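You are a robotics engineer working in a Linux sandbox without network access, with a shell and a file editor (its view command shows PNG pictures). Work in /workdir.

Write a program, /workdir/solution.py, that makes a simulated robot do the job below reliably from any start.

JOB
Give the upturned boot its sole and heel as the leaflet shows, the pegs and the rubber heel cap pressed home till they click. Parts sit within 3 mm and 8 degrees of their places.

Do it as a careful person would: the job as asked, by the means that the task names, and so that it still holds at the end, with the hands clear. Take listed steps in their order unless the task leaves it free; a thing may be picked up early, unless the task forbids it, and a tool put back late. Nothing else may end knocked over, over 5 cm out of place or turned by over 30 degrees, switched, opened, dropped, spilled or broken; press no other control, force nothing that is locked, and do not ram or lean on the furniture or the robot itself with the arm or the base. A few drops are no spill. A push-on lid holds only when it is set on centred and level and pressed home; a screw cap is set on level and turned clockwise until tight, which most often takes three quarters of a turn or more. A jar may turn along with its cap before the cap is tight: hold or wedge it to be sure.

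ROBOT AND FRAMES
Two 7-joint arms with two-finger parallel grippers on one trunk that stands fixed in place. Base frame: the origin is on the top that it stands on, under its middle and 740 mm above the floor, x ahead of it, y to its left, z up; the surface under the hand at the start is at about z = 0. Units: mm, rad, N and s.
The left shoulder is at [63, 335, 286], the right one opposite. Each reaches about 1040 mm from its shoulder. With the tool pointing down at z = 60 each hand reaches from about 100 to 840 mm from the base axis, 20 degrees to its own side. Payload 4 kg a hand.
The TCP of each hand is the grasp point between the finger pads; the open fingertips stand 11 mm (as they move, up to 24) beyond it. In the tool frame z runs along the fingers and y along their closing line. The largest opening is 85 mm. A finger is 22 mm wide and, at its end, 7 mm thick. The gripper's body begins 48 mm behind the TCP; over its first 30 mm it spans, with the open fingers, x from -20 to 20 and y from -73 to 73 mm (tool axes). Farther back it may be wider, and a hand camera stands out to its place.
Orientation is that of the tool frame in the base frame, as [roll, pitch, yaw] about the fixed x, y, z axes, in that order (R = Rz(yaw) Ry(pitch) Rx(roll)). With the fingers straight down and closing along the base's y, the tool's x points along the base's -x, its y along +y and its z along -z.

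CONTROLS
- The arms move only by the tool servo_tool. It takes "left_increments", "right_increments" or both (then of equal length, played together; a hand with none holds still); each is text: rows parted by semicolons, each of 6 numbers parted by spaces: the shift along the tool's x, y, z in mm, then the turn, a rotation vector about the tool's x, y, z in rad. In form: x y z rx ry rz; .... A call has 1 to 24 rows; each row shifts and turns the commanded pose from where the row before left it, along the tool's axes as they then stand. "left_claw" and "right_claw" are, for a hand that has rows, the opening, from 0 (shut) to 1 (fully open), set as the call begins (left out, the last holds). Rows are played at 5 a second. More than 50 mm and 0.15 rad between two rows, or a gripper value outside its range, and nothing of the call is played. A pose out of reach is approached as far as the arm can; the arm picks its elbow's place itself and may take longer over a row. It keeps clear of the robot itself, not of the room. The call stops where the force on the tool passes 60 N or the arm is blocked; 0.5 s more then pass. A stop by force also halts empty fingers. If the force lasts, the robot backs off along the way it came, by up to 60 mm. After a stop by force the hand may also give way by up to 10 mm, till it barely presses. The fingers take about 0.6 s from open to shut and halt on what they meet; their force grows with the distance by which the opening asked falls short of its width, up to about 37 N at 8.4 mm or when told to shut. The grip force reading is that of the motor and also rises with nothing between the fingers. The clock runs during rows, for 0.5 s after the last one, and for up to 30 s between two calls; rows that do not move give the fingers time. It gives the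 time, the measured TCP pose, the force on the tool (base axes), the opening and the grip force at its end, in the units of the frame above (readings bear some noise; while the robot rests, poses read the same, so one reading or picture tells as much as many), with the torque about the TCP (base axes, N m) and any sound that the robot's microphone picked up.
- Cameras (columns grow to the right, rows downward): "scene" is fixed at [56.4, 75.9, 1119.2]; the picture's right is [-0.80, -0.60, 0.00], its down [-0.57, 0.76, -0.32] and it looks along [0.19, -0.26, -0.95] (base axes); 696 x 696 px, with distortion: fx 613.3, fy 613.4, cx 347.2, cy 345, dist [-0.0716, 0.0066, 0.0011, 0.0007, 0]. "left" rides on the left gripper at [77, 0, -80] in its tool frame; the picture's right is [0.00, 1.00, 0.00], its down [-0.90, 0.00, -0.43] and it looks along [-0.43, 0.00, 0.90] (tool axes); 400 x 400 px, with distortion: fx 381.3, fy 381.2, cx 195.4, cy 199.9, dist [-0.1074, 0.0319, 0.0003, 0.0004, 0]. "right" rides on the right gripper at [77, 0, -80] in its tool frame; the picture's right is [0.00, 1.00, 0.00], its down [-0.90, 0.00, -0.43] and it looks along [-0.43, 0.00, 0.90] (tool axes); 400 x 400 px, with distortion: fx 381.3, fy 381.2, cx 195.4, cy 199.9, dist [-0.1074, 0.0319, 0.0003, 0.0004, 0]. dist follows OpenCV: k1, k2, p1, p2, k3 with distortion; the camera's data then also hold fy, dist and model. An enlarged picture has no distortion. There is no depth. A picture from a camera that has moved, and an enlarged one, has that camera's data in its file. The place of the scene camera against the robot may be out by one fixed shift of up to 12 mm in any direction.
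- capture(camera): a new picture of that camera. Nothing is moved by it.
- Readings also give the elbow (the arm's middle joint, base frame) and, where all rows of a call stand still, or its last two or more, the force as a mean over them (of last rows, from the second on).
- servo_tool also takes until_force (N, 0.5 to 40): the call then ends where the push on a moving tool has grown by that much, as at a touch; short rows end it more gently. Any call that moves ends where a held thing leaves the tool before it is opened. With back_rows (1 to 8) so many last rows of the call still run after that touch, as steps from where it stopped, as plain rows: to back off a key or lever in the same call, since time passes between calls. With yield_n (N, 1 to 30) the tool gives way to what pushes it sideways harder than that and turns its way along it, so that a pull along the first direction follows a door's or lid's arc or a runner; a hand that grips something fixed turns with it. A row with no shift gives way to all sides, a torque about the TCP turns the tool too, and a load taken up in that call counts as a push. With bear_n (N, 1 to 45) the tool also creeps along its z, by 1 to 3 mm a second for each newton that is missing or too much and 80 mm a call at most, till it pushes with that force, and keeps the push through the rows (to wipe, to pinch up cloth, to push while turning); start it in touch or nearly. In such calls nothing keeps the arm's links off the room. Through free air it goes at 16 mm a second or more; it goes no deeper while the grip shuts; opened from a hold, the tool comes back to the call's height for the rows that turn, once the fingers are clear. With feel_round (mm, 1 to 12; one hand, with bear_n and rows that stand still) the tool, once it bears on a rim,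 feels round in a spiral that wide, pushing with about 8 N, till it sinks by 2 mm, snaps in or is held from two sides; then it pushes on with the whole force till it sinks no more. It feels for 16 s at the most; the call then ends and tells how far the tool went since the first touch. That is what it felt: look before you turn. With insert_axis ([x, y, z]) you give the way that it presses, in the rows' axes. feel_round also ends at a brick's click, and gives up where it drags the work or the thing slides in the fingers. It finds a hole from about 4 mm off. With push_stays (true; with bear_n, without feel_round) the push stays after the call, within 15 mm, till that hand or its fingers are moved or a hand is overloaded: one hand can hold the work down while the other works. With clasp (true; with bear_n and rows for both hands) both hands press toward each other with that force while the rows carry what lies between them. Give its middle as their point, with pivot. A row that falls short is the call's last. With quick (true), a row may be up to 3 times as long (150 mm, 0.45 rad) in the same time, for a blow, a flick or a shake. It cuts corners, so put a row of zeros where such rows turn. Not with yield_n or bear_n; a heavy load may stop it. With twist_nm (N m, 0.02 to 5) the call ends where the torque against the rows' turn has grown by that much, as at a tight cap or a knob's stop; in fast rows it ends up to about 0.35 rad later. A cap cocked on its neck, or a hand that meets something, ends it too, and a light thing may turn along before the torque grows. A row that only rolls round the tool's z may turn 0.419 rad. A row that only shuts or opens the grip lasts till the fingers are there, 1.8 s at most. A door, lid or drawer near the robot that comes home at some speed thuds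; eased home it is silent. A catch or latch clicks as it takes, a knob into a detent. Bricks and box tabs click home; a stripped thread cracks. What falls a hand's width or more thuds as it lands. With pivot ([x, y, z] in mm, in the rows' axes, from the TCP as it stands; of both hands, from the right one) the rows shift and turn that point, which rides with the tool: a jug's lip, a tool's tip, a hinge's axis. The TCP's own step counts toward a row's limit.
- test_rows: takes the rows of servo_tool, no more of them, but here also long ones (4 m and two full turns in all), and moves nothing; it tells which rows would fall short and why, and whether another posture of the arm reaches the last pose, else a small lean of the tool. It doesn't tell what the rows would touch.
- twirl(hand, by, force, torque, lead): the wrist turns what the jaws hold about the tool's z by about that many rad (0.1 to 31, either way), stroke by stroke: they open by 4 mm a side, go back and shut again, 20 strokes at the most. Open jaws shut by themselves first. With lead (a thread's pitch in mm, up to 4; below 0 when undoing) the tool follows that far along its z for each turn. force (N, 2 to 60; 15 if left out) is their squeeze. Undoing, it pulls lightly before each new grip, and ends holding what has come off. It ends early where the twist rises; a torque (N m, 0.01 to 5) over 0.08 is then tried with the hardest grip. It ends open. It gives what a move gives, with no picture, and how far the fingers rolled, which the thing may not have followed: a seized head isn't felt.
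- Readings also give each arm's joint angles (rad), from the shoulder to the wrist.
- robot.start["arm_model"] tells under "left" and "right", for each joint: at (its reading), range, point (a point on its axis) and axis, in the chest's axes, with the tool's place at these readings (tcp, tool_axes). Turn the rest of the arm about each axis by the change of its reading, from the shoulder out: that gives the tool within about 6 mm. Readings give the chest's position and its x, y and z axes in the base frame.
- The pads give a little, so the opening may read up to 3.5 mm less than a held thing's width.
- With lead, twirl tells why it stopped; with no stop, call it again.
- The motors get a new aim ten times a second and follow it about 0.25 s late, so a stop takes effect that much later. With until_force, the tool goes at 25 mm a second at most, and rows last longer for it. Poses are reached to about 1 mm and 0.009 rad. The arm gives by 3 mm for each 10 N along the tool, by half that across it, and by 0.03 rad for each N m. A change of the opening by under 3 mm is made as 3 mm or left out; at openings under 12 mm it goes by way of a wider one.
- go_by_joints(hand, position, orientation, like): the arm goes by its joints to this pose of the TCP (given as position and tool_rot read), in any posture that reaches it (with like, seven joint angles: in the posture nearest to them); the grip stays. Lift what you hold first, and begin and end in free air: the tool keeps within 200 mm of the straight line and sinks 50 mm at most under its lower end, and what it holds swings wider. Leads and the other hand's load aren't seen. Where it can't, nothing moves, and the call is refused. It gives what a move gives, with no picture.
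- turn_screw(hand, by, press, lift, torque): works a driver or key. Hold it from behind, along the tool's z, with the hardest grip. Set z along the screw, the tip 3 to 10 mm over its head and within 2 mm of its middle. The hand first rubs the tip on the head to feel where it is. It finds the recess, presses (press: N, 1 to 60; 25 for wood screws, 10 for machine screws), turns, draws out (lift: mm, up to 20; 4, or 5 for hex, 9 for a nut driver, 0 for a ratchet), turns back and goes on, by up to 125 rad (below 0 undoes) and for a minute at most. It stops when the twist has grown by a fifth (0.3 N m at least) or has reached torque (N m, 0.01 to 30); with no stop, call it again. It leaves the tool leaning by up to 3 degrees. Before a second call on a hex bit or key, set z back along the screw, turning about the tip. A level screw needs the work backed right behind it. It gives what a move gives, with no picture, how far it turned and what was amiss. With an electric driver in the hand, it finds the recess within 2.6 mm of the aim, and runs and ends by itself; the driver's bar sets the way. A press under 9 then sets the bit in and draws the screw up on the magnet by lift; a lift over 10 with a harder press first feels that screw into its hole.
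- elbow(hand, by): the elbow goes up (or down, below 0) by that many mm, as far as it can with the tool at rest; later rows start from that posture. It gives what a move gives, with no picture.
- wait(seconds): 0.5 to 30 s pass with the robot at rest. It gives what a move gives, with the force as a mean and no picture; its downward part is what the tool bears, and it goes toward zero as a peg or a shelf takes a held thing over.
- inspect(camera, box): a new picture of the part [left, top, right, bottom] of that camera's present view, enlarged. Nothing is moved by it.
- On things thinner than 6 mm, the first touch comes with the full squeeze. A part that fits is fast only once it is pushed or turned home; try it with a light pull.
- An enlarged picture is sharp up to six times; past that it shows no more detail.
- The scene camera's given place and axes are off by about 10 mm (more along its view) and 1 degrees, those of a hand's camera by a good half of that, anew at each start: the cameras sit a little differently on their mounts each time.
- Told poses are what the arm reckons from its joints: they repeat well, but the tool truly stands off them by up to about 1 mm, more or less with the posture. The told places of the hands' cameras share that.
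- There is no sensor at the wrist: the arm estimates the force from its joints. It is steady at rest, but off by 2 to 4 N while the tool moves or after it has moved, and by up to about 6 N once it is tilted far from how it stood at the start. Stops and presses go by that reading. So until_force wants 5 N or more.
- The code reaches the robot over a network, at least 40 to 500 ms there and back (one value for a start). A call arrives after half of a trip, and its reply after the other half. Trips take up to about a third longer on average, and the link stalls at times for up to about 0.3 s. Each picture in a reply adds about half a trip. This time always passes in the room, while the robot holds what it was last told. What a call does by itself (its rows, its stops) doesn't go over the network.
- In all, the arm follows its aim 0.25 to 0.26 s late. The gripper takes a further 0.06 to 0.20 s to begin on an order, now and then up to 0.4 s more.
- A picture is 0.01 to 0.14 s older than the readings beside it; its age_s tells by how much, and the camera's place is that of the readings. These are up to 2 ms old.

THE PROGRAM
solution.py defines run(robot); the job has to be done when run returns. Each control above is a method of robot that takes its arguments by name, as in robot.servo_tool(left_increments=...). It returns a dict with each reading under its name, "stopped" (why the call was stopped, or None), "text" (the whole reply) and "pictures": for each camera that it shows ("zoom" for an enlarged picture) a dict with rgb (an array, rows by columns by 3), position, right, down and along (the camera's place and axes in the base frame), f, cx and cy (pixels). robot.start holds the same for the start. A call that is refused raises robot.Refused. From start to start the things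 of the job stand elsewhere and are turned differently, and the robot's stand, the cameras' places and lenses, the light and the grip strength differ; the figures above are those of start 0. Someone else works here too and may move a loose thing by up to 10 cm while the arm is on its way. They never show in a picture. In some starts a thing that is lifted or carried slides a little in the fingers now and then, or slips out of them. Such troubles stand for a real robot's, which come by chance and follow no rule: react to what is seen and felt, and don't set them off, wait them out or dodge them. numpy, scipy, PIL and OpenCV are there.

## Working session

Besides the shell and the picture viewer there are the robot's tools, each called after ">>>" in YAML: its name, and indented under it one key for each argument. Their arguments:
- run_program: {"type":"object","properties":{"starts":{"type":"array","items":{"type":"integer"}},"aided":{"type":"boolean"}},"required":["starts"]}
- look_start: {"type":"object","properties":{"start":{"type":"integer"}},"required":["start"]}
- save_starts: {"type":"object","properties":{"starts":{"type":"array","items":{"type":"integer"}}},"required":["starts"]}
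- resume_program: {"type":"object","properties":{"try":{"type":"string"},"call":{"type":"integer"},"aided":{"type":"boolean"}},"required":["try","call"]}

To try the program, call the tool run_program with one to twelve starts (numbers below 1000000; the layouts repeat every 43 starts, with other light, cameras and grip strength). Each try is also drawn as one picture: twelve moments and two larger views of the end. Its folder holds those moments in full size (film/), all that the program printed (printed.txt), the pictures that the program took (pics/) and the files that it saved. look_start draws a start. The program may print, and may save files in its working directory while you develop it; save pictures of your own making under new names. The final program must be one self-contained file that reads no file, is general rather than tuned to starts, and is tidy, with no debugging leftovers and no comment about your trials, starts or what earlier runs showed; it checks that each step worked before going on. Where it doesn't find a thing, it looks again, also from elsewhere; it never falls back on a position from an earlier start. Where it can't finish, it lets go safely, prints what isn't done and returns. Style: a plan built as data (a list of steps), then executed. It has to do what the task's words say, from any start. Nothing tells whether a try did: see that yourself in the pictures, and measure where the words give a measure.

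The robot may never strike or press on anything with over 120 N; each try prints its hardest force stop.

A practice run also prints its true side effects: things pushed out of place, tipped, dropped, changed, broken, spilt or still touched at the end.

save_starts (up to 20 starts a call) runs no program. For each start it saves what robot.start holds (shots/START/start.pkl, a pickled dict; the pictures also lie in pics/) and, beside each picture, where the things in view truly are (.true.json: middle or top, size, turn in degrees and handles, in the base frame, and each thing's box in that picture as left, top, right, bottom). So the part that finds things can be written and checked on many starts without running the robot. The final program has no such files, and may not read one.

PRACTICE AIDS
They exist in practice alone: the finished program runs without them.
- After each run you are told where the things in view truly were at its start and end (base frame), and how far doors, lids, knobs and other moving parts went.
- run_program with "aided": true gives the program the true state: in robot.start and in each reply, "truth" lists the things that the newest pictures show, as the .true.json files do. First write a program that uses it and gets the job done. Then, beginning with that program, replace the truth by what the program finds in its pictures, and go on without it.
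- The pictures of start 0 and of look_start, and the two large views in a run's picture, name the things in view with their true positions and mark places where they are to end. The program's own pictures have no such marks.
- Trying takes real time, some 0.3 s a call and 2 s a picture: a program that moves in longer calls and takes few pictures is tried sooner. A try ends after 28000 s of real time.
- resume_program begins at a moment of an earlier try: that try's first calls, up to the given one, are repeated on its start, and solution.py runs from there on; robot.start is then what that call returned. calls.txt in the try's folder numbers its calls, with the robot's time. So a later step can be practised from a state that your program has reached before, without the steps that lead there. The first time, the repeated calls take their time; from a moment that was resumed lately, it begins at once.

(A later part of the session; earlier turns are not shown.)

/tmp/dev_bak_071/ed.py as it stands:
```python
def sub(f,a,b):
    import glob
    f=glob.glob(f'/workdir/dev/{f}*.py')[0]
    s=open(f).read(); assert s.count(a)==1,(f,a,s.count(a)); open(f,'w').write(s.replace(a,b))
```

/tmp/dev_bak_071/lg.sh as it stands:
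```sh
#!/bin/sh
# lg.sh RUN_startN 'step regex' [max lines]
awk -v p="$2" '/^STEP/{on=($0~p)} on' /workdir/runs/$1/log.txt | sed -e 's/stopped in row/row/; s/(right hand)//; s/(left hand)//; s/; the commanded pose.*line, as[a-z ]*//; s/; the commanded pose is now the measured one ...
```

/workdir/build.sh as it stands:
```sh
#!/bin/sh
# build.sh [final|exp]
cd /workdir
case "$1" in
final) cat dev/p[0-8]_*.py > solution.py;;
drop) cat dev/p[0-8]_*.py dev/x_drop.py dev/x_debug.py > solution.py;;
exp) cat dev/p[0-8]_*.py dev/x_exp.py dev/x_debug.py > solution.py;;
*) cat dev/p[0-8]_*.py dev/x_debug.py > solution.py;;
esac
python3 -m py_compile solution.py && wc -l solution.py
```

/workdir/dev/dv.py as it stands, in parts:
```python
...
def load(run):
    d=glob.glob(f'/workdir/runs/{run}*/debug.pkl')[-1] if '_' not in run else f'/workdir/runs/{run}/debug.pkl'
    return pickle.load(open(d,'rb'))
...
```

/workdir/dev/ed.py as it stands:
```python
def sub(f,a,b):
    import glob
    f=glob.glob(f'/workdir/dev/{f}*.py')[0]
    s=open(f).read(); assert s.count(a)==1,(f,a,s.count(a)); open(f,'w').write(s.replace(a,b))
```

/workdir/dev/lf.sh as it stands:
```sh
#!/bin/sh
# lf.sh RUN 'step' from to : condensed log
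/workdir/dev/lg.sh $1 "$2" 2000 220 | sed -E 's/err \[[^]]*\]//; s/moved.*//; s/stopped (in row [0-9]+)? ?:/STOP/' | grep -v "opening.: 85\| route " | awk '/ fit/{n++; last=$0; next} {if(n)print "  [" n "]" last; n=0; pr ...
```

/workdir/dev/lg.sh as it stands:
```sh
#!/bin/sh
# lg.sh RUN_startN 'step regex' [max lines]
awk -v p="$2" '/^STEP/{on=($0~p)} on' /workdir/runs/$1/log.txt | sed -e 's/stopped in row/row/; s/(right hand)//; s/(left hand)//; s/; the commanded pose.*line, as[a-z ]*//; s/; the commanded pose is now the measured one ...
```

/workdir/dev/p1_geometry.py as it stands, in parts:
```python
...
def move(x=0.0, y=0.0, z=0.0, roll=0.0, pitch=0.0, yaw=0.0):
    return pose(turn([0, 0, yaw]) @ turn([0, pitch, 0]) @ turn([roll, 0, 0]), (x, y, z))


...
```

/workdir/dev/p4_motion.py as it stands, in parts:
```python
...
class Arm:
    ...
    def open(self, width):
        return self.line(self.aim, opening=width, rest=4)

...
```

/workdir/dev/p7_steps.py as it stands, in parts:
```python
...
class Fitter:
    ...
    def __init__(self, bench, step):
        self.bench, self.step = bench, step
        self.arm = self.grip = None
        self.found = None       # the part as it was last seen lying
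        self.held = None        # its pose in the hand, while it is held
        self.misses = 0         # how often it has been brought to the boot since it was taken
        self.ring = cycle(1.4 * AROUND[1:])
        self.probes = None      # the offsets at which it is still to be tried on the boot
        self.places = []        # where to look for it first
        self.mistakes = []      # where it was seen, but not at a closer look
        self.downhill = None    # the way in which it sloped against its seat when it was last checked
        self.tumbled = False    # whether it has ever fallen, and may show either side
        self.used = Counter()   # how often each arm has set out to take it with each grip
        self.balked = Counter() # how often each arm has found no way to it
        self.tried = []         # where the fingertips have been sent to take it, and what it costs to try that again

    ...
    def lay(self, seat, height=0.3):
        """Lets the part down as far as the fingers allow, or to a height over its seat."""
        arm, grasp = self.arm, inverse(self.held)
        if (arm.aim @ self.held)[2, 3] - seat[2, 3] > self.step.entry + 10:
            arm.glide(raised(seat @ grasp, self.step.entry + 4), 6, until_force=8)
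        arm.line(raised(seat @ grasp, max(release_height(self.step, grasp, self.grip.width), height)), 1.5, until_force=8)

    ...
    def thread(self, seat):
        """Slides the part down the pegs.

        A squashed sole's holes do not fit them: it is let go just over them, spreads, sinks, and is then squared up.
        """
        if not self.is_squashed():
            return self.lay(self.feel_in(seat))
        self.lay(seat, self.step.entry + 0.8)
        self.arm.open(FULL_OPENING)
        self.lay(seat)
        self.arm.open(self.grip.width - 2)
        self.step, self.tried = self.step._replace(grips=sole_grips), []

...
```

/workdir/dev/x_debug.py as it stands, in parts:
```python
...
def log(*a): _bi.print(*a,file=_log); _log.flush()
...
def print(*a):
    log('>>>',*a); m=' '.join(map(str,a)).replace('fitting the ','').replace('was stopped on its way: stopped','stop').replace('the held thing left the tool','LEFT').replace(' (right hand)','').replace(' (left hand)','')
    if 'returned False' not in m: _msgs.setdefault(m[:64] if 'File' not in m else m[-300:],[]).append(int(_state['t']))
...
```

```bash
cd /workdir; dev/lf.sh 095_start179 outsole 111 170; python3 - <<'E'
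import pickle,numpy as np,sys
sys.path.insert(0,'dev')
st,_=pickle.load(open('runs/095_start179/states.pkl','rb'))
for n,T in st['rubber outsole']['boots'].items(): print(n,T[:3,3].round(2),np.degrees(np.arctan2(T[1,0],T[0,0])))
E
sed -n 1,45p runs/095_start179/log.txt | grep BOOT | cut -c1-140;  dev/lf.sh 095_start179 'midsole|lift' 1 170 | grep -B2 -A1 "depth"
```

```text
 l reach t1276 #522 [ 220. -210. 81.] w50.9/22 F[-1. 2. -0.] 
 l line t1279 #523 [ 220. -210. 21.] w50.9/22 F[-2. 1. 0.] u7 
 l line t1281 #524 [ 220. -210. 21.] w60.5/0 F[-2. 1. -0.] o59.9 
 l line t1283 #525 [ 220. -210. 88.5] w60.5/0 F[ 1. 1. -2.] 
>>> rubber outsole: attempt returned False
 l reach t1286 #526 [406.4 129.9 400. ] w60.5/0 F[-1. 1. -0.] 
 r reach t1293 #527 [ 265. -271.7 197. ] w85.1/0 F[ 0. -0. -0.] 
 [13] fit219 OUTSOLE p[130] (211.95 -201.62 1.22 | 2.88 2.57 -43.41) sup 0.90 
 grip left (14.00 0.02 19.64 | 180.00 0.00 0.00) pitch 0 cost 0.0 side 1 cpu 0.2
 r reach t1306 #532 [-140. -676.5 400. ] w85.1/0 F[-1. 1. 1.] 
 l reach t1309 #533 [ 222. -215.6 67.7] w60.5/0 F[ 3. -0. 0.] 
 l line t1311 #534 [ 222. -215.6 67.7] w60.5/0 F[ 0. 1. -2.] o59.0 
 [1] fit220 OUTSOLE p[130, 131] (209.93 -201.32 0.45 | 0.66 2.32 -43.71) sup 0.84 
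 l line t1313 #536 [ 221. -212.6 45.8] w60.5/0 F[-0. -0. 2.] u15 
 l line t1316 #537 [ 220.5 -211.7 21.9] w60.5/0 F[-2. 2. 1.] u8 
 l line t1318 #538 [ 220.5 -211.7 21.9] w32.3/8 F[-2. 2. 3.] o30.0 
 l line t1320 #539 [ 220.5 -211.7 21.9] w59.2/0 F[-2. 1. 0.] o59.0 
 l line t1321 #540 [ 221. -212.6 45.8] w59.2/0 F[-2. -0. 1.] 
>>> rubber outsole: it yields, and has to be taken by its middle
 l line t1324 #541 [ 221. -212.6 80.8] w59.2/0 F[-1. 2. 1.] u15 
 l reach t1327 #542 [406.4 129.9 400. ] w59.2/0 F[-1. 2. -2.] 
 r reach t1341 #545 [ 270.7 -272.6 195.8] w85.1/0 F[-2. 1. 0.] 
 [13] fit233 OUTSOLE p[133] (212.12 -202.59 0.30 | 2.45 2.20 -43.45) sup 0.89 
 grip left (78.81 -0.53 23.38 | 180.00 -9.77 0.00) pitch 0 cost 0.0 side 1 cpu 0.2
 r reach t1360 #549 [-140. -676.5 400. ] w85.1/0 F[ 0. -0. -1.] 
 l reach t1363 #550 [ 263.3 -255.8 65.9] w59.2/0 F[-0. 1. 1.] 
 l line t1365 #551 [ 263.3 -255.8 65.9] w70.1/0 F[-0. 1. 1.] o70.0 
 [1] fit234 OUTSOLE p[133, 134] (210.00 -201.78 0.62 | 0.68 2.46 -43.85) sup 0.77 
 l line t1367 #553 [ 264.5 -255.7 44.4] w70.1/0 F[-0. 2. 2.] u15 
 l line t1370 #554 [ 266.9 -257.6 20.6] w70.1/0 F[-2. 0. -0.] u8 
 l line t1372 #555 [ 266.9 -257.6 20.6] w43.2/6 F[-0. 1. 3.] o41.0 
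 l line t1374 #556 [ 266.9 -257.6 65.6] w42.9/5 F[-0. -0. -1.] 
 [1] fit235 None p[135] (208.64 -202.98 42.06 | 1.21 2.55 -42.62) sup 0.95 
 l reach t1378 #558 [120.2 45.3 216.1] w42.9/5 F[1. 2. 1.] 
 [1] fit236 None p[136] (64.48 101.71 188.82 | -0.03 0.30 -45.07) sup 0.94 
 l line t1380 #560 [120.6 45.6 201.2] w42.9/5 F[0. 2. 0.] u8 
 l line t1382 #561 [120.6 45.6 198. ] w42.9/5 F[1. 1. 0.] u8 
 l line t1388 #563 [120.6 45.6 175. ] w85.1/0 F[0. 0. 2.] u8 
 l line t1390 #564 [120.6 45.6 175. ] w57.9/0 F[-0. -0. 2.] o59.0 
 l line t1392 #565 [120.6 45.6 175. ] w70.1/0 F[-0. -0. 2.] o70.0 
 l line t1393 #566 [120.6 45.6 220. ] w70.1/0 F[-1. 1. 0.] 
left [ 64.58 101.07 142.88] -45.0523256475113
right [ 64.28 102.16 142.61] -44.57699157716368
   fit0 BOOT p[2] (66.97 109.43 144.32 | -0.07 -0.05 -45.19) sup 1.00 moved [-2.12 -0.07  3.7  -0.07 -0.05  2.81]
   fit1 BOOT p[5] (70.17 100.97 142.83 | 0.12 -0.10 -45.36) sup 1.00 moved [-4.7   1.1  -1.41  0.12 -0.1  -3.36]
   fit2 BOOT p[6] (65.69 95.94 143.28 | -0.77 -0.18 -45.21) sup 1.00 moved [-3.22 -0.17  0.91 -0.76 -0.2   2.79]
   fit3 BOOT p[7] (64.24 100.91 143.11 | 0.08 0.26 -44.97) sup 1.00 moved [-1.18  0.82  0.11  0.07  0.26  3.03]
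   fit4 BOOT p[8] (64.18 101.25 142.53 | 0.20 -0.09 -44.98) sup 1.00 moved [-0.2   0.14 -0.05  0.2  -0.09  0.04]
   fit5 BOOT p[9] (64.69 100.82 142.50 | 0.01 0.11 -44.99) sup 1.00 moved [ 0.44  0.11 -0.43  0.01  0.11  0.05]
   fit6 BOOT p[10] (65.16 103.51 140.18 | 0.23 -0.17 -44.53) sup 1.00 moved [-2.72 -1.29 -2.45  0.23 -0.18 -2.53]
   fit7 BOOT p[11] (63.49 102.35 141.61 | 0.19 0.19 -44.31) sup 1.00 moved [ 0.33 -1.81 -1.22  0.19  0.2   3.69]
   fit8 BOOT p[12] (65.54 100.81 142.17 | 0.58 -0.02 -44.87) sup 1.00 moved [-1.67  0.02 -0.57  0.58 -0.04 -2.87]
   fit9 BOOT p[13] (64.62 101.81 142.77 | 0.07 0.53 -44.85) sup 0.99 moved [ 0.81 -0.53 -0.61  0.07  0.53  0.04]
   fit10 BOOT p[14] (64.23 101.70 142.42 | 0.19 0.01 -44.66) sup 1.00 moved [ 0.38 -0.53 -0.3   0.19  0.01  0.05]
   fit11 BOOT p[15] (64.52 102.18 142.74 | 0.44 0.07 -44.59) sup 1.00 moved [ 0.17  0.11 -0.07  0.44  0.07 -0.08]
 r line t985 #395 [ 73.3 93.2 185. ] w49.9/22 F[-2. -1. 8.] u8 
 [1] fit176 MIDSOLE p[97] (64.99 102.13 166.61 | 0.27 6.22 -44.52) sup 0.99 
 depth 2.5
 r line t988 #397 [ 70.8 95.3 165.9] w49.9/22 F[0. 1. 1.] u8 row 6 : FORCE
--
 r line t1451 #587 [ 72.1 94.3 196.2] w49.3/21 F[-0. -1. 1.] u10 
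 r line t1453 #588 [ 72.1 94.3 186.2] w49.3/22 F[-0. -0. 1.] u8 
 depth 6.9
 r line t1456 #589 [ 72.1 94.3 175.5] w49.3/22 F[-1. 1. 1.] u8 
--
 r line t1490 #608 [ 71.5 93.8 196.3] w48.3/22 F[-0. -2. 0.] u10 
 r line t1492 #609 [ 71.5 93.8 186.3] w48.3/22 F[-0. -2. 0.] u8 
 depth 6.8
 r line t1494 #610 [ 71.5 93.8 180. ] w48.3/22 F[-0. -3. 2.] u8 
--
 r line t1529 #629 [ 72.8 93.7 196.9] w47.7/22 F[-1. 0. 0.] u10 
 r line t1531 #630 [ 72.8 93.7 186.9] w47.7/22 F[-1. 1. 2.] u8 
 depth 7.0
 r line t1532 #631 [ 72.8 93.7 185. ] w47.7/22 F[-1. 1. 2.] u8 
```

```bash
cd /workdir/dev; cat > /tmp/e1.py <<'E'
from ed import *
sub('p7','''        self.lay(seat, self.step.entry + 0.8)
''','''        self.lay(seat @ move(x=next(self.shifts)), self.step.entry + 0.8)
''')
sub('p7','''        self.probes = None      # the offsets at which it is still to be tried on the boot
''','''        self.probes = None      # the offsets at which it is still to be felt onto the boot
        self.shifts = cycle((0, 0.9, -0.9))     # the same for letting it sink by itself
''')
E
PYTHONPATH=.:$PYTHONPATH python3 /tmp/e1.py; cd ..; ./build.sh
```

```text
2091 solution.py
```

>>> run_program:
  starts: [172,174,176,177,180,181,182,183,184,185,186,205]

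```text
start 172: the program ran to its end; ended at 730 s after 361 calls; force stops 0; side effects: none; picture: runs/096_start172/film.png
truly, at the start (base frame, mm): leather midsole middle [363.0, 218.0, 14.0], turned -173.0 degrees; rubber outsole middle [132.0, 94.0, 9.0], turned -108.0 degrees; brown heel lift middle [479.0, -531.0, 19.0], turned -86.0 degrees; cream heel lift middle [467.0, -361.0, 19.0], turned -86.0 degrees; red heel lift middle [473.0, -447.0, 19.0], turned -86.0 degrees; steel shank middle [368.0, -370.0, 19.0], turned -86.0 degrees; cork filler middle [374.0, -455.0, 19.0], turned -86.0 degrees; rubber heel cap middle [380.0, -539.0, 21.0], turned -86.0 degrees; leaflet middle [630.0, -61.0, 133.0], turned -85.0 degrees; heel board middle [419.0, -451.0, 9.0], turned -86.0 degrees; peg block middle [216.0, -394.0, 8.0], turned -78.0 degrees; sole board middle [272.0, 159.0, 14.0], turned -97.0 degrees
truly, at the end (base frame, mm): leather midsole middle [318.0, -153.0, 150.0], turned -90.0 degrees; rubber outsole middle [317.0, -153.0, 154.0], turned -90.0 degrees; brown heel lift middle [317.0, -86.0, 154.0], turned -90.0 degrees; cream heel lift middle [316.0, -85.0, 159.0], turned -90.0 degrees; red heel lift middle [317.0, -86.0, 163.0], turned -90.0 degrees; beech peg middle [329.0, -96.0, 152.0], turned -35.0 degrees; rubber heel cap middle [317.0, -87.0, 170.0], turned -90.0 degrees; leaflet middle [630.0, -61.0, 133.0], turned -85.0 degrees; sole board middle [273.0, 159.0, 14.0], turned -97.0 degrees; peg block middle [216.0, -394.0, 8.0], turned -78.0 degrees
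refused @146 | peg 2: the right hand stop in row 6: LEFT; the commanded pose is @191 | peg 2: press @192 | peg 3: the right arm stop: LEFT; the commanded pose is now the m @287 | peg 3: press @289 | brown heel lift: the right arm stop: LEFT; the commanded pose is @566 | The sole and the heel are fitted. @730

start 174: the program ran to its end; ended at 575 s after 311 calls; force stops 0; side effects: none; picture: runs/096_start174/film.png
truly, at the start (base frame, mm): leather midsole middle [176.0, 141.0, 10.0], turned -127.0 degrees; rubber outsole middle [415.0, -115.0, 6.0], turned -104.0 degrees; brown heel lift middle [469.0, -479.0, 19.0], turned -81.0 degrees; cream heel lift middle [443.0, -312.0, 19.0], turned -81.0 degrees; red heel lift middle [456.0, -396.0, 19.0], turned -81.0 degrees; steel shank middle [345.0, -328.0, 19.0], turned -81.0 degrees; cork filler middle [358.0, -412.0, 19.0], turned -81.0 degrees; beech peg middle [219.0, -342.0, 21.0], turned -74.0 degrees; beech peg middle [230.0, -381.0, 21.0], turned -74.0 degrees; beech peg middle [241.0, -419.0, 21.0], turned -74.0 degrees; rubber heel cap middle [371.0, -496.0, 21.0], turned -81.0 degrees; heel board middle [402.0, -405.0, 9.0], turned -81.0 degrees; leaflet middle [647.0, -154.0, 133.0], turned -89.0 degrees; peg block middle [230.0, -381.0, 8.0], turned -74.0 degrees
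truly, at the end (base frame, mm): leather midsole middle [318.0, -153.0, 150.0], turned -90.0 degrees; rubber outsole middle [318.0, -153.0, 154.0], turned -90.0 degrees; brown heel lift middle [317.0, -85.0, 154.0], turned -89.0 degrees; cream heel lift middle [317.0, -86.0, 159.0], turned -90.0 degrees; red heel lift middle [317.0, -86.0, 163.0], turned -90.0 degrees; cork filler middle [321.0, -192.0, 150.0], turned -90.0 degrees; beech peg middle [317.0, -74.0, 152.0], turned -77.0 degrees; beech peg middle [329.0, -96.0, 152.0], turned -30.0 degrees; beech peg middle [305.0, -96.0, 152.0], turned 0.0 degrees; rubber heel cap middle [317.0, -87.0, 170.0], turned -90.0 degrees; sole board middle [314.0, 136.0, 14.0], turned -92.0 degrees; leaflet middle [647.0, -154.0, 133.0], turned -89.0 degrees; peg block middle [230.0, -381.0, 8.0], turned -74.0 degrees; heel board middle [402.0, -405.0, 9.0], turned -81.0 degrees
peg 3: press @240 | rubber outsole: it yields, and has to be taken by its middle @390 | The sole and the heel are fitted. @574

start 176: the program ran to its end; ended at 707 s after 324 calls; force stops 0; side effects: none; picture: runs/096_start176/film.png
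truly, at the start (base frame, mm): leather midsole middle [236.0, 293.0, 8.0], turned 1.0 degrees; rubber outsole middle [409.0, 46.0, 13.0], turned -3.0 degrees; brown heel lift middle [449.0, -350.0, 19.0], turned -91.0 degrees; cream heel lift middle [452.0, -181.0, 19.0], turned -91.0 degrees; red heel lift middle [451.0, -266.0, 19.0], turned -91.0 degrees; steel shank middle [353.0, -180.0, 19.0], turned -91.0 degrees; cork filler middle [351.0, -265.0, 19.0], turned -91.0 degrees; rubber heel cap middle [349.0, -349.0, 21.0], turned -91.0 degrees; leaflet middle [648.0, 66.0, 133.0], turned -90.0 degrees; heel board middle [396.0, -265.0, 9.0], turned -91.0 degrees
truly, at the end (base frame, mm): leather midsole middle [318.0, 47.0, 150.0], turned -90.0 degrees; rubber outsole middle [318.0, 47.0, 154.0], turned -90.0 degrees; brown heel lift middle [317.0, 115.0, 154.0], turned -90.0 degrees; cream heel lift middle [317.0, 115.0, 159.0], turned -90.0 degrees; red heel lift middle [316.0, 114.0, 163.0], turned -90.0 degrees; beech peg middle [305.0, 104.0, 152.0], turned -120.0 degrees; beech peg middle [329.0, 104.0, 152.0], turned -150.0 degrees; beech peg middle [317.0, 126.0, 152.0], turned -60.0 degrees; rubber heel cap middle [317.0, 113.0, 170.0], turned -90.0 degrees; sole board middle [365.0, 288.0, 14.0], turned -88.0 degrees; leaflet middle [648.0, 66.0, 133.0], turned -90.0 degrees; peg block middle [140.0, -109.0, 8.0], turned -113.0 degrees
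rubber outsole: it yields, and has to be taken by its middle @455 | The sole and the heel are fitted. @706

start 177: the program ran to its end; ended at 595 s after 307 calls; force stops 0; side effects: none; picture: runs/096_start177/film.png
truly, at the start (base frame, mm): leather midsole middle [386.0, 126.0, 23.0], turned -84.0 degrees; rubber outsole middle [165.0, 120.0, 9.0], turned 109.0 degrees; brown heel lift middle [485.0, -513.0, 19.0], turned -89.0 degrees; cream heel lift middle [482.0, -343.0, 19.0], turned -89.0 degrees; red heel lift middle [483.0, -428.0, 19.0], turned -89.0 degrees; steel shank middle [383.0, -346.0, 19.0], turned -89.0 degrees; cork filler middle [384.0, -431.0, 19.0], turned -89.0 degrees; beech peg middle [158.0, -220.0, 21.0], turned -59.0 degrees; beech peg middle [179.0, -254.0, 21.0], turned -59.0 degrees; beech peg middle [200.0, -288.0, 21.0], turned -59.0 degrees; rubber heel cap middle [385.0, -515.0, 21.0], turned -89.0 degrees; leaflet middle [582.0, -39.0, 133.0], turned -85.0 degrees; heel board middle [429.0, -430.0, 9.0], turned -89.0 degrees; sole board middle [312.0, 142.0, 14.0], turned -90.0 degrees
truly, at the end (base frame, mm): leather midsole middle [317.0, -153.0, 150.0], turned -90.0 degrees; rubber outsole middle [317.0, -153.0, 154.0], turned -90.0 degrees; brown heel lift middle [317.0, -86.0, 154.0], turned -90.0 degrees; cream heel lift middle [317.0, -86.0, 159.0], turned -90.0 degrees; red heel lift middle [317.0, -86.0, 163.0], turned -90.0 degrees; beech peg middle [329.0, -96.0, 152.0], turned -60.0 degrees; rubber heel cap middle [317.0, -87.0, 170.0], turned -90.0 degrees; leaflet middle [582.0, -39.0, 133.0], turned -85.0 degrees; peg block middle [178.0, -255.0, 8.0], turned -59.0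 degrees; sole board middle [311.0, 141.0, 14.0], turned -90.0 degrees
rubber outsole: it yields, and has to be taken by its middle @397 | The sole and the heel are fitted. @595

start 180: the program ran to its end; ended at 731 s after 381 calls; force stops 0; side effects: none; picture: runs/096_start180/film.png
truly, at the start (base frame, mm): leather midsole middle [457.0, 17.0, 5.0], turned -106.0 degrees; rubber outsole middle [141.0, 207.0, 18.0], turned 11.0 degrees; brown heel lift middle [453.0, -408.0, 19.0], turned -95.0 degrees; cream heel lift middle [469.0, -239.0, 19.0], turned -95.0 degrees; red heel lift middle [461.0, -324.0, 19.0], turned -95.0 degrees; steel shank middle [370.0, -231.0, 19.0], turned -95.0 degrees; cork filler middle [362.0, -316.0, 19.0], turned -95.0 degrees; rubber heel cap middle [353.0, -400.0, 21.0], turned -95.0 degrees; leaflet middle [645.0, 13.0, 133.0], turned -92.0 degrees; heel board middle [407.0, -320.0, 9.0], turned -95.0 degrees
truly, at the end (base frame, mm): leather midsole middle [318.0, -3.0, 150.0], turned -90.0 degrees; rubber outsole middle [317.0, -4.0, 154.0], turned -90.0 degrees; brown heel lift middle [316.0, 64.0, 154.0], turned -90.0 degrees; cream heel lift middle [317.0, 64.0, 159.0], turned -90.0 degrees; red heel lift middle [317.0, 64.0, 163.0], turned -90.0 degrees; steel shank middle [316.0, 9.0, 145.0], turned -90.0 degrees; beech peg middle [305.0, 54.0, 152.0], turned -106.0 degrees; beech peg middle [329.0, 54.0, 152.0], turned -60.0 degrees; beech peg middle [317.0, 76.0, 152.0], turned -135.0 degrees; rubber heel cap middle [317.0, 63.0, 170.0], turned -90.0 degrees; sole board middle [254.0, 282.0, 14.0], turned -91.0 degrees; leaflet middle [645.0, 13.0, 133.0], turned -92.0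 degrees; peg block middle [132.0, -150.0, 8.0], turned -91.0 degrees
steel shank: the right arm stop: LEFT; the commanded pose is now @273 | steel shank: the fingers met something on their way down @297 | steel shank: the left arm stop: LEFT; the commanded pose is now  @338x2 | steel shank: set_down @408 | The sole and the heel are fitted. @730

start 181: the program ran to its end; ended at 545 s after 301 calls; force stops 0; side effects: none; picture: runs/096_start181/film.png
truly, at the start (base frame, mm): leather midsole middle [403.0, 426.0, 25.0], turned -105.0 degrees; rubber outsole middle [210.0, 483.0, 9.0], turned -23.0 degrees; brown heel lift middle [477.0, -171.0, 19.0], turned -84.0 degrees; cream heel lift middle [461.0, -2.0, 19.0], turned -84.0 degrees; red heel lift middle [469.0, -87.0, 19.0], turned -84.0 degrees; steel shank middle [362.0, -13.0, 19.0], turned -84.0 degrees; cork filler middle [370.0, -97.0, 19.0], turned -84.0 degrees; beech peg middle [157.0, -39.0, 21.0], turned -53.0 degrees; beech peg middle [181.0, -71.0, 21.0], turned -53.0 degrees; rubber heel cap middle [378.0, -182.0, 21.0], turned -84.0 degrees; leaflet middle [646.0, 187.0, 133.0], turned -89.0 degrees; heel board middle [415.0, -93.0, 9.0], turned -84.0 degrees; peg block middle [157.0, -39.0, 8.0], turned -53.0 degrees
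truly, at the end (base frame, mm): leather midsole middle [318.0, 146.0, 150.0], turned -90.0 degrees; rubber outsole middle [318.0, 146.0, 154.0], turned -90.0 degrees; brown heel lift middle [317.0, 215.0, 154.0], turned -90.0 degrees; cream heel lift middle [317.0, 215.0, 159.0], turned -90.0 degrees; red heel lift middle [317.0, 214.0, 163.0], turned -90.0 degrees; beech peg middle [305.0, 204.0, 152.0], turned -75.0 degrees; beech peg middle [329.0, 204.0, 152.0], turned -75.0 degrees; beech peg middle [317.0, 226.0, 152.0], turned -45.0 degrees; rubber heel cap middle [317.0, 213.0, 170.0], turned -90.0 degrees; sole board middle [349.0, 441.0, 14.0], turned -105.0 degrees; leaflet middle [646.0, 187.0, 133.0], turned -89.0 degrees; peg block middle [157.0, -39.0, 8.0], turned -53.0 degrees; heel board middle [415.0, -93.0, 9.0], turned -84.0 degrees
rubber outsole: it yields, and has to be taken by its middle @353 | The sole and the heel are fitted. @544

start 182: the program ran to its end; ended at 608 s after 313 calls; force stops 0; side effects: none; picture: runs/096_start182/film.png
truly, at the start (base frame, mm): leather midsole middle [298.0, 253.0, 5.0], turned -6.0 degrees; rubber outsole middle [216.0, 486.0, 15.0], turned -94.0 degrees; brown heel lift middle [429.0, -189.0, 19.0], turned -84.0 degrees; cream heel lift middle [411.0, -21.0, 19.0], turned -84.0 degrees; red heel lift middle [420.0, -106.0, 19.0], turned -84.0 degrees; steel shank middle [312.0, -33.0, 19.0], turned -84.0 degrees; cork filler middle [321.0, -117.0, 19.0], turned -84.0 degrees; beech peg middle [141.0, 20.0, 21.0], turned -112.0 degrees; beech peg middle [126.0, -17.0, 21.0], turned -112.0 degrees; beech peg middle [111.0, -54.0, 21.0], turned -112.0 degrees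; rubber heel cap middle [330.0, -201.0, 21.0], turned -84.0 degrees; leaflet middle [589.0, 158.0, 133.0], turned -90.0 degrees; heel board middle [366.0, -112.0, 9.0], turned -84.0 degrees; peg block middle [126.0, -17.0, 8.0], turned -112.0 degrees
truly, at the end (base frame, mm): leather midsole middle [268.0, 96.0, 150.0], turned -90.0 degrees; rubber outsole middle [267.0, 96.0, 154.0], turned -90.0 degrees; brown heel lift middle [267.0, 165.0, 154.0], turned -90.0 degrees; cream heel lift middle [267.0, 165.0, 159.0], turned -90.0 degrees; red heel lift middle [267.0, 164.0, 163.0], turned -90.0 degrees; beech peg middle [255.0, 154.0, 152.0], turned -120.0 degrees; beech peg middle [279.0, 154.0, 152.0], turned -150.0 degrees; beech peg middle [267.0, 176.0, 152.0], turned -90.0 degrees; rubber heel cap middle [267.0, 163.0, 170.0], turned -89.0 degrees; peg block middle [126.0, -17.0, 8.0], turned -112.0 degrees; sole board middle [250.0, 405.0, 14.0], turned -95.0 degrees; leaflet middle [589.0, 158.0, 133.0], turned -90.0 degrees; heel board middle [366.0, -112.0, 9.0], turned -84.0 degrees
refused @349 | The sole and the heel are fitted. @607

start 183: the program ran to its end; ended at 685 s after 322 calls; force stops 0; side effects: none; picture: runs/096_start183/film.png
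truly, at the start (base frame, mm): leather midsole middle [295.0, 413.0, 15.0], turned -80.0 degrees; rubber outsole middle [315.0, 176.0, 18.0], turned 94.0 degrees; brown heel lift middle [402.0, -287.0, 19.0], turned -88.0 degrees; cream heel lift middle [395.0, -118.0, 19.0], turned -88.0 degrees; red heel lift middle [399.0, -203.0, 19.0], turned -88.0 degrees; steel shank middle [296.0, -123.0, 19.0], turned -88.0 degrees; cork filler middle [299.0, -208.0, 19.0], turned -88.0 degrees; beech peg middle [104.0, -127.0, 21.0], turned -117.0 degrees; beech peg middle [86.0, -163.0, 21.0], turned -117.0 degrees; beech peg middle [68.0, -199.0, 21.0], turned -117.0 degrees; rubber heel cap middle [303.0, -293.0, 21.0], turned -88.0 degrees; leaflet middle [567.0, 85.0, 133.0], turned -90.0 degrees; heel board middle [344.0, -206.0, 9.0], turned -88.0 degrees
truly, at the end (base frame, mm): leather midsole middle [268.0, 46.0, 150.0], turned -90.0 degrees; rubber outsole middle [268.0, 46.0, 154.0], turned -90.0 degrees; brown heel lift middle [267.0, 115.0, 154.0], turned -90.0 degrees; cream heel lift middle [266.0, 114.0, 159.0], turned -90.0 degrees; red heel lift middle [266.0, 114.0, 163.0], turned -90.0 degrees; beech peg middle [255.0, 104.0, 152.0], turned -135.0 degrees; beech peg middle [279.0, 104.0, 152.0], turned -132.0 degrees; beech peg middle [267.0, 126.0, 152.0], turned -75.0 degrees; rubber heel cap middle [267.0, 113.0, 170.0], turned -90.0 degrees; leaflet middle [567.0, 85.0, 133.0], turned -90.0 degrees; sole board middle [247.0, 342.0, 14.0], turned -80.0 degrees; peg block middle [86.0, -163.0, 8.0], turned -117.0 degrees; heel board middle [344.0, -206.0, 9.0], turned -88.0 degrees
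rubber outsole: it yields, and has to be taken by its middle @421 | cream heel lift: the right hand stop in row 5: LEFT; the command @544 | The sole and the heel are fitted. @685

start 184: the program ran to its end; ended at 678 s after 302 calls; force stops 0; side effects: none; picture: runs/096_start184/film.png
truly, at the start (base frame, mm): leather midsole middle [259.0, 388.0, 15.0], turned -167.0 degrees; rubber outsole middle [236.0, 231.0, 24.0], turned 121.0 degrees; brown heel lift middle [459.0, -329.0, 19.0], turned -88.0 degrees; cream heel lift middle [454.0, -159.0, 19.0], turned -88.0 degrees; red heel lift middle [457.0, -245.0, 19.0], turned -88.0 degrees; steel shank middle [355.0, -163.0, 19.0], turned -88.0 degrees; cork filler middle [357.0, -248.0, 19.0], turned -88.0 degrees; beech peg middle [171.0, -45.0, 21.0], turned -122.0 degrees; beech peg middle [129.0, -114.0, 21.0], turned -122.0 degrees; rubber heel cap middle [359.0, -333.0, 21.0], turned -88.0 degrees; leaflet middle [633.0, 100.0, 133.0], turned -89.0 degrees; heel board middle [402.0, -247.0, 9.0], turned -88.0 degrees
truly, at the end (base frame, mm): leather midsole middle [318.0, 47.0, 150.0], turned -90.0 degrees; rubber outsole middle [318.0, 47.0, 154.0], turned -90.0 degrees; brown heel lift middle [317.0, 115.0, 154.0], turned -90.0 degrees; cream heel lift middle [316.0, 115.0, 159.0], turned -90.0 degrees; red heel lift middle [317.0, 114.0, 163.0], turned -89.0 degrees; beech peg middle [329.0, 104.0, 152.0], turned -150.0 degrees; rubber heel cap middle [317.0, 113.0, 170.0], turned -90.0 degrees; sole board middle [288.0, 310.0, 14.0], turned -81.0 degrees; leaflet middle [633.0, 100.0, 133.0], turned -89.0 degrees; peg block middle [150.0, -80.0, 8.0], turned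 -122.0 degrees
The sole and the heel are fitted. @678

start 185: the program ran to its end; ended at 670 s after 319 calls; force stops 0; side effects: none; picture: runs/096_start185/film.png
truly, at the start (base frame, mm): leather midsole middle [143.0, 114.0, 7.0], turned 12.0 degrees; rubber outsole middle [370.0, 113.0, 14.0], turned 51.0 degrees; brown heel lift middle [411.0, -382.0, 19.0], turned -86.0 degrees; cream heel lift middle [399.0, -213.0, 19.0], turned -86.0 degrees; red heel lift middle [405.0, -298.0, 19.0], turned -86.0 degrees; steel shank middle [300.0, -220.0, 19.0], turned -86.0 degrees; cork filler middle [306.0, -305.0, 19.0], turned -86.0 degrees; rubber heel cap middle [311.0, -390.0, 21.0], turned -86.0 degrees; heel board middle [351.0, -302.0, 9.0], turned -86.0 degrees; leaflet middle [591.0, 88.0, 133.0], turned -90.0 degrees
truly, at the end (base frame, mm): leather midsole middle [268.0, -3.0, 150.0], turned -90.0 degrees; rubber outsole middle [268.0, -3.0, 154.0], turned -90.0 degrees; brown heel lift middle [267.0, 65.0, 154.0], turned -90.0 degrees; cream heel lift middle [267.0, 64.0, 159.0], turned -90.0 degrees; red heel lift middle [267.0, 65.0, 163.0], turned -90.0 degrees; beech peg middle [255.0, 54.0, 152.0], turned -75.0 degrees; beech peg middle [279.0, 54.0, 152.0], turned -120.0 degrees; beech peg middle [267.0, 76.0, 152.0], turned 120.0 degrees; rubber heel cap middle [267.0, 63.0, 170.0], turned -90.0 degrees; sole board middle [327.0, 267.0, 14.0], turned -90.0 degrees; leaflet middle [591.0, 88.0, 133.0], turned -90.0 degrees; peg block middle [87.0, -196.0, 8.0], turned -74.0 degrees
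refused @271 | rubber outsole: it yields, and has to be taken by its middle @452 | The sole and the heel are fitted. @670

start 186: the program ran to its end; ended at 828 s after 353 calls; force stops 0; side effects: none; picture: runs/096_start186/film.png
truly, at the start (base frame, mm): leather midsole middle [369.0, 301.0, 11.0], turned 97.0 degrees; rubber outsole middle [99.0, 146.0, 7.0], turned -38.0 degrees; brown heel lift middle [402.0, -380.0, 19.0], turned -92.0 degrees; cream heel lift middle [409.0, -211.0, 19.0], turned -92.0 degrees; red heel lift middle [406.0, -296.0, 19.0], turned -92.0 degrees; steel shank middle [310.0, -208.0, 19.0], turned -92.0 degrees; cork filler middle [306.0, -293.0, 19.0], turned -92.0 degrees; beech peg middle [205.0, -214.0, 21.0], turned -105.0 degrees; beech peg middle [194.0, -253.0, 21.0], turned -105.0 degrees; beech peg middle [184.0, -291.0, 21.0], turned -105.0 degrees; rubber heel cap middle [302.0, -377.0, 21.0], turned -92.0 degrees; leaflet middle [571.0, 81.0, 133.0], turned -94.0 degrees; heel board middle [351.0, -295.0, 9.0], turned -92.0 degrees
truly, at the end (base frame, mm): leather midsole middle [268.0, -3.0, 150.0], turned -90.0 degrees; rubber outsole middle [268.0, -4.0, 154.0], turned -90.0 degrees; brown heel lift middle [266.0, 65.0, 154.0], turned -90.0 degrees; cream heel lift middle [267.0, 64.0, 159.0], turned -90.0 degrees; red heel lift middle [266.0, 64.0, 163.0], turned -90.0 degrees; beech peg middle [279.0, 54.0, 152.0], turned -75.0 degrees; beech peg middle [267.0, 76.0, 152.0], turned 132.0 degrees; rubber heel cap middle [267.0, 63.0, 170.0], turned -90.0 degrees; sole board middle [265.0, 241.0, 14.0], turned -92.0 degrees; leaflet middle [571.0, 81.0, 133.0], turned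 -94.0 degrees; peg block middle [195.0, -252.0, 8.0], turned -105.0 degrees
peg 3: the left arm stop: LEFT; the commanded pose is now the me @278 | peg 3: press @279 | rubber outsole: it yields, and has to be taken by its middle @536 | red heel lift: the right arm stop: LEFT; the commanded pose is n @702 | The sole and the heel are fitted. @827

start 205: the program ran to its end; ended at 3826 s after 1368 calls; force stops 0; side effects: none; picture: runs/096_start205/film.png
truly, at the start (base frame, mm): leather midsole middle [195.0, 142.0, 9.0], turned -131.0 degrees; rubber outsole middle [-137.0, 183.0, 18.0], turned 46.0 degrees; brown heel lift middle [494.0, -118.0, 19.0], turned -51.0 degrees; cream heel lift middle [387.0, 14.0, 19.0], turned -51.0 degrees; red heel lift middle [441.0, -53.0, 19.0], turned -51.0 degrees; steel shank middle [310.0, -50.0, 19.0], turned -51.0 degrees; cork filler middle [364.0, -116.0, 19.0], turned -51.0 degrees; beech peg middle [139.0, -99.0, 21.0], turned -44.0 degrees; beech peg middle [168.0, -127.0, 21.0], turned -44.0 degrees; beech peg middle [197.0, -155.0, 21.0], turned -44.0 degrees; rubber heel cap middle [416.0, -182.0, 21.0], turned -51.0 degrees; leaflet middle [263.0, 358.0, 133.0], turned -44.0 degrees; heel board middle [399.0, -87.0, 9.0], turned -51.0 degrees; peg block middle [168.0, -127.0, 8.0], turned -44.0 degrees
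truly, at the end (base frame, mm): leather midsole middle [195.0, 142.0, 9.0], turned -131.0 degrees; rubber outsole middle [-137.0, 183.0, 18.0], turned 46.0 degrees; brown heel lift middle [494.0, -118.0, 19.0], turned -51.0 degrees; cream heel lift middle [387.0, 14.0, 19.0], turned -51.0 degrees; red heel lift middle [441.0, -53.0, 19.0], turned -51.0 degrees; steel shank middle [310.0, -50.0, 19.0], turned -51.0 degrees; cork filler middle [364.0, -116.0, 19.0], turned -51.0 degrees; beech peg middle [71.0, 79.0, 152.0], turned -75.0 degrees; rubber heel cap middle [416.0, -182.0, 21.0], turned -51.0 degrees; wedge middle [578.0, -653.0, 20.0], turned -45.0 degrees; heel block middle [675.0, -750.0, 17.0], turned -45.0 degrees; leaflet middle [277.0, 345.0, 133.0], turned -42.0 degrees; spindle board middle [754.0, -540.0, 13.0], turned -45.0 degrees; link plate middle [792.0, -601.0, 20.0], turned 45.0 degrees; spindle middle [780.0, -502.0, 24.0], turned -45.0 degrees
peg 1: probe [-1.4  0. ] @165 | peg 1: press @172x3 | peg 2: press @316x7 | peg 2: the right arm has no free way @408x3 | peg 2: set_down @573x2 | refused @629x18 | peg 2: it turned in the fingers and did not click @652 | peg 3: it was not found @1060x6 | peg 3: the right hand did not get where it was sent @1736 | peg 3: the right arm took another posture than was planned @2057 | peg 3: the left hand did not get where it was sent @2170x2 | peg 3: the left arm took another posture than was planned @2259x2 | Not done: peg 3, steel shank, cork filler, leather midsole, rubb @3826
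```

```bash
cd /workdir; dev/lf.sh 096_start205 'peg [12]' 1 135
```

```text
STEP peg 1 call 31
 r reach t107 #32 [ 183.4 -126.9 192.2] w85.2/0 F[ 1. 1. -1.] 
 [2] fit13 PEG_BLOCK p[17] (169.19 -126.94 -0.36 | 0.32 -0.78 136.45) sup 0.99 
 grip left (-0.00 -0.00 38.60 | 180.00 0.00 165.00) pitch 0 cost 0.0 side 1 cpu 1.3
 r reach t137 #39 [ 60.1 -730.1 400. ] w85.2/0 F[-1. 0. -1.] 
 l reach t140 #40 [141.4 -99.8 87.8] w85.2/0 F[1. 0. 0.] 
 l line t142 #41 [141.4 -99.8 87.8] w14.7/0 F[ 0. 1. -0.] o15.0 
 [1] fit14 PEG p[18] (140.64 -98.95 4.20 | -0.29 -0.64 136.45) sup 1.00 
 l line t144 #43 [140.9 -99.7 66.8] w14.7/0 F[-1. 1. 2.] u15 
 l line t146 #44 [140.8 -99.4 42.8] w14.7/0 F[-0. 2. 1.] u8 
 l line t148 #45 [140.8 -99.4 42.8] w5.7/22 F[-0. 2. 1.] o0.0 
 l line t150 #46 [140.8 -99.4 87.8] w5.7/23 F[-2. -0. -2.] 
 [1] fit15 PEG p[19] (141.24 -98.97 49.57 | -0.66 -0.73 136.48) sup 1.00 
 l reach t156 #50 [ 71.7 77.5 200.8] w5.7/23 F[ 0. -2. -0.] 
 [1] fit16 PEG p[20] (73.03 77.87 162.68 | -0.14 -0.02 135.42) sup 1.00 
 l line t158 #52 [ 71.4 77.2 183.9] w5.7/22 F[-0. 1. 0.] u10 
 l line t160 #53 [ 71.4 77.2 173.9] w5.7/22 F[1. 1. 2.] u8 row 7 : FORCE
 l line t160 #54 [ 72.8 77.2 183.9] w5.7/22 F[-0. 0. -2.] u20 
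 l line t162 #55 [ 72.8 77.2 173.9] w5.7/22 F[-1. -0. 2.] u8 row 6 : FORCE
 l line t163 #56 [ 70. 77.2 183.9] w5.7/22 F[ 0. -0. -1.] u20 
 l line t165 #57 [ 70. 77.2 173.9] w5.7/22 F[3. 1. 2.] u8 row 7 : FORCE
 depth 2.3
>>> peg 1: probe [-1.4 0. ]
 l line t166 #58 [ 69.9 80.1 163.9] w5.7/22 F[ 2. 2. 13.] {'quick': 1.0} 
 l line t167 #59 [ 69.8 81.4 159.9] w5.7/22 F[ 3. 2. 21.] {'quick': 1.0} 
 l line t169 #60 [ 70. 77.2 167.3] w5.7/23 F[2. 4. 4.] 
 l line t172 #61 [ 70. 77.2 167.3] w14.7/0 F[1. 1. 2.] o15.0 
 l line t173 #62 [ 70. 77.2 212.3] w14.7/0 F[ 1. 2. -0.] 
>>> peg 1: press
 l reach t182 #64 [105. 82.2 198.3] w14.7/0 F[ 0. -1. -2.] 
 [14] fit30 PEG p[21] (72.92 79.89 134.56 | 6.31 -1.14 -44.72) sup 1.00 
 l reach t188 #67 [ 72.2 77.5 238.5] w85.2/0 F[ 2. 1. -2.] 
 l line t190 #68 [ 72.2 77.5 207.5] w0.0/18 F[0. 1. 2.] o0.0 
 l line t193 #69 [ 72.2 77.5 192.5] w0.0/18 F[-1. 1. 1.] u20 
 l line t194 #70 [ 72.1 78. 190.1] w0.0/19 F[-1. 1. 1.] u20 
 l line t195 #71 [ 72.1 78.1 187.7] w0.0/18 F[-1. 1. 2.] u20 
 l line t196 #72 [ 72.1 78. 185.3] w0.0/18 F[-1. 2. 1.] u20 
 l line t197 #73 [ 72.1 78.1 182.9] w0.0/18 F[0. 1. 2.] u20 
 l line t199 #74 [ 72.2 77.8 180.5] w0.0/18 F[1. 1. 2.] u20 
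 l line t200 #75 [ 72.1 77.9 178.1] w0.0/18 F[0. 1. 2.] u20 
 l line t202 #76 [ 72.2 77.5 238.5] w0.0/18 F[ 1. 0. -2.] 
>>> peg 1: attempt returned False
>>> peg 1: press
 l reach t204 #77 [104.3 72. 198.2] w0.0/18 F[-2. 1. 0.] 
 l reach t208 #80 [ 99.7 73.6 256.7] w85.2/0 F[ 0. 1. -3.] 
 l reach t211 #82 [ 190. -118.4 178.2] w85.2/0 F[0. 2. 1.] 
 [2] fit32 PEG_BLOCK p[25] (169.37 -126.11 -0.58 | 0.28 -1.04 136.47) sup 0.99 
 grip left (-0.00 -0.00 38.60 | 180.00 0.00 180.00) pitch 0 cost 0.0 side 1 cpu 3.3
 l reach t221 #85 [ 170.8 -126.9 87. ] w85.2/0 F[-0. 1. 0.] 
 l line t223 #86 [ 170.8 -126.9 87. ] w15.3/0 F[-0. 1. 0.] o15.0 
 [1] fit33 PEG p[26] (169.43 -125.98 3.47 | -0.05 -1.02 136.47) sup 1.00 
 l line t224 #88 [ 170.2 -126.8 66.1] w15.3/0 F[0. 0. 1.] u15 
 l line t227 #89 [ 169.9 -126.5 42.1] w15.3/0 F[1. 1. 1.] u8 
 l line t228 #90 [ 169.9 -126.5 42.1] w6.0/22 F[1. 1. 1.] o0.0 
 l line t230 #91 [ 169.9 -126.5 87.1] w6.0/22 F[-1. 0. -0.] 
 [1] fit34 PEG p[27] (170.01 -125.53 48.81 | -0.47 -1.03 136.47) sup 1.00 
 l reach t238 #95 [ 72.1 77.2 201.4] w6.0/22 F[0. 1. 1.] 
 [1] fit35 PEG p[28] (72.51 77.27 162.90 | 0.16 0.18 120.39) sup 1.00 
 l line t239 #97 [ 71.7 77.3 184.1] w6.0/22 F[0. 2. 2.] u10 
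 l line t242 #98 [ 71.7 77.3 174.1] w6.0/22 F[0. 1. 3.] u8 row 7 : FORCE
 depth 2.7
 l line t243 #99 [ 71.6 80.3 164.1] w5.7/22 F[-0. -0. 10.] {'quick': 1.0} 
 l line t244 #100 [ 71.5 81.6 160.1] w5.7/23 F[-2. -2. 18.] {'quick': 1.0} 
 l line t246 #101 [ 71.7 77.3 167.3] w5.7/22 F[-2. 3. 2.] 
 l line t247 #102 [ 71.7 77.3 167.3] w14.7/0 F[0. 1. 2.] o15.0 
 l line t248 #103 [ 71.7 77.3 212.3] w14.7/0 F[ 0. -0. -3.] 
>>> peg 1: press
 l reach t259 #105 [105.4 81.9 198.2] w14.7/0 F[ 0. 1. -0.] 
 [14] fit49 PEG p[29] (72.84 77.80 134.71 | 2.24 -4.12 -44.39) sup 0.53 
 l reach t263 #108 [ 72.2 77.5 238.5] w84.9/0 F[ 1. 1. -2.] 
 l line t265 #109 [ 72.2 77.5 207.5] w0.0/14 F[1. 1. 0.] o0.0 
 l line t266 #110 [ 69.2 78.4 203. ] w0.0/14 F[ 1. -0. 0.] 
 l line t268 #111 [ 69.2 78.4 196. ] w0.0/14 F[0. 1. 1.] 
 l line t269 #112 [ 72.2 77.5 196.5] w0.0/13 F[-1. 1. -1.] 
 l line t271 #113 [ 72.2 77.5 192.5] w0.0/15 F[0. 2. 6.] u20 
 l line t272 #114 [ 72.1 78.9 190.1] w0.0/14 F[-0. 1. 7.] u20 heard: snap
 l line t274 #115 [ 72.2 77.5 238.5] w0.0/14 F[ 1. 0. -3.] 
STEP peg 2 call 115
 l reach t278 #117 [ 190.1 -117.8 178.5] w0.0/14 F[1. 1. 2.] 
 [2] fit51 PEG_BLOCK p[31] (170.16 -125.56 -0.59 | 0.35 -0.96 136.44) sup 0.98 
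 grip left (-0.00 -0.00 38.60 | 180.00 0.00 150.00) pitch 0 cost 0.0 side 1 cpu 1.7
 l reach t289 #121 [ 200.6 -153.7 86.3] w85.2/0 F[ 0. -0. 0.] 
 l line t291 #122 [ 200.6 -153.7 86.3] w14.7/0 F[ 0. -1. 0.] o15.0 
 [1] fit52 PEG p[32] (198.50 -152.96 2.93 | -0.31 -0.49 136.44) sup 1.00 
 l line t293 #124 [ 198.7 -153.6 65.5] w14.7/0 F[1. 0. 0.] u15 
 l line t295 #125 [ 198.6 -153.3 41.5] w14.7/0 F[0. 0. 2.] u8 
 l line t297 #126 [ 198.6 -153.3 41.5] w6.0/22 F[0. 0. 1.] o0.0 
 l line t299 #127 [ 198.6 -153.3 86.5] w6.0/22 F[-1. 1. -3.] 
 [1] fit53 PEG p[33] (199.09 -152.11 47.52 | -0.60 -0.42 136.42) sup 1.00 
 l reach t306 #130 [ 89.4 94. 202.1] w6.0/22 F[ 1. -1. -0.] 
 [3] fit56 PEG p[34] (89.45 94.53 162.97 | -0.04 -0.13 -149.72) sup 0.83 
 l line t307 #132 [ 88.4 94.3 185.1] w6.0/23 F[-1. 1. 3.] u10 
 l line t309 #133 [ 88.4 94.3 175.1] w6.0/22 F[ 0. 1. 10.] u8 
 depth 3.2
 l line t310 #134 [ 88. 97.2 165.1] w6.0/22 F[-0. -2. 12.] {'quick': 1.0} 
 l line t311 #135 [ 87.9 98.5 161.1] w6.0/22 F[ 1. 0. 26.] {'quick': 1.0} 
 l line t314 #136 [ 88.4 94.3 171.9] w6.0/22 F[-0. 1. 3.] 
 l line t315 #137 [ 88.4 94.3 171.9] w14.7/0 F[0. 2. 3.] o15.0 heard: thud
 l line t316 #138 [ 88.4 94.3 216.9] w14.7/0 F[ 0. 1. -3.] 
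>>> peg 2: press
 l reach t319 #139 [ 57. 107.7 198.3] w14.7/0 F[1. 1. 0.] 
 [14] fit70 PEG p[35] (86.68 94.71 134.78 | -4.46 5.21 -44.82) sup 0.69 
 l reach t325 #142 [ 89. 94.5 238.5] w84.9/0 F[-1. 2. -1.] 
 l line t327 #143 [ 89. 94.5 207.5] w0.0/19 F[ 1. -1. 2.] o0.0 
 l line t329 #144 [ 94.1 107.3 200.5] w0.0/19 F[-1. -1. 0.] 
 l line t330 #145 [ 94.1 107.3 193.5] w0.0/19 F[-1. -0. 0.] 
 l line t333 #146 [ 89. 94.5 194. ] w0.0/20 F[ 1. 3. -1.] 
 l line t334 #147 [ 89. 94.5 192.5] w0.0/20 F[ 2. 2. -1.] u20 
 l line t336 #148 [ 89. 95. 190.1] w0.0/19 F[ 1. 1. -2.] u20 
 l line t337 #149 [ 89. 94.9 187.7] w0.0/19 F[ 0. 1. -1.] u20 
 l line t338 #150 [ 89. 95. 185.3] w0.0/19 F[-0. 2. -0.] u20 
 l line t339 #151 [ 88.9 95.2 182.9] w0.0/20 F[-0. 1. 0.] u20 
 l line t340 #152 [ 89. 95. 180.5] w0.0/19 F[-0. 2. 1.] u20 
 l line t342 #153 [ 89. 94.8 178.1] w0.0/20 F[-1. 2. 1.] u20 
 l line t344 #154 [ 89. 94.5 238.5] w0.0/19 F[-0. 1. -1.] 
>>> peg 2: attempt returned False
>>> peg 2: press
 l reach t348 #155 [ 57.1 106.9 197.8] w0.0/19 F[ 1. 1. -0.] 
 [14] fit84 PEG p[36] (88.81 95.06 134.64 | -0.75 3.46 -44.72) sup 0.33 
 l reach t354 #158 [ 89. 94.5 238.5] w84.9/0 F[-0. 1. -1.] 
 l line t356 #159 [ 89. 94.5 207.5] w0.0/20 F[-0. 1. 0.] o0.0 
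 l line t357 #160 [ 90. 91. 202.8] w0.0/20 F[-1. 2. 0.] 
 l line t359 #161 [ 90. 91. 195.8] w0.0/20 F[-1. 1. 0.] 
 l line t360 #162 [ 89. 94.5 196.3] w0.0/20 F[ 0. 0. -0.] 
 l line t361 #163 [ 89. 94.5 192.5] w0.0/19 F[-0. 0. 0.] u20 
 l line t363 #164 [ 88.9 95.2 190.1] w0.0/19 F[-1. 0. 1.] u20 
 l line t364 #165 [ 88.9 95.3 187.7] w0.0/19 F[0. 0. 1.] u20 
 l line t365 #166 [ 88.9 95.3 185.3] w0.0/19 F[-0. 0. 1.] u20 
 l line t366 #167 [ 88.9 95.3 182.9] w0.0/20 F[-1. -0. 1.] u20 
 l line t367 #168 [ 88.9 95.2 180.5] w0.0/20 F[-0. -0. 1.] u20 
 l line t368 #169 [ 89. 95.1 178.1] w0.0/19 F[-0. -1. 1.] u20 
 l line t371 #170 [ 89. 94.5 238.5] w0.0/19 F[ 0. 0. -1.] 
 l reach t381 #171 [117.1 99.5 256.7] w0.0/20 F[ 0. -0. -2.] 
 [3] fit87 PEG p[37] (128.26 9.54 140.59 | 0.04 0.08 60.00) sup 0.18 
 l reach t386 #174 [ 186.8 -111. 178.7] w85.2/0 F[-0. 1. -1.] 
```

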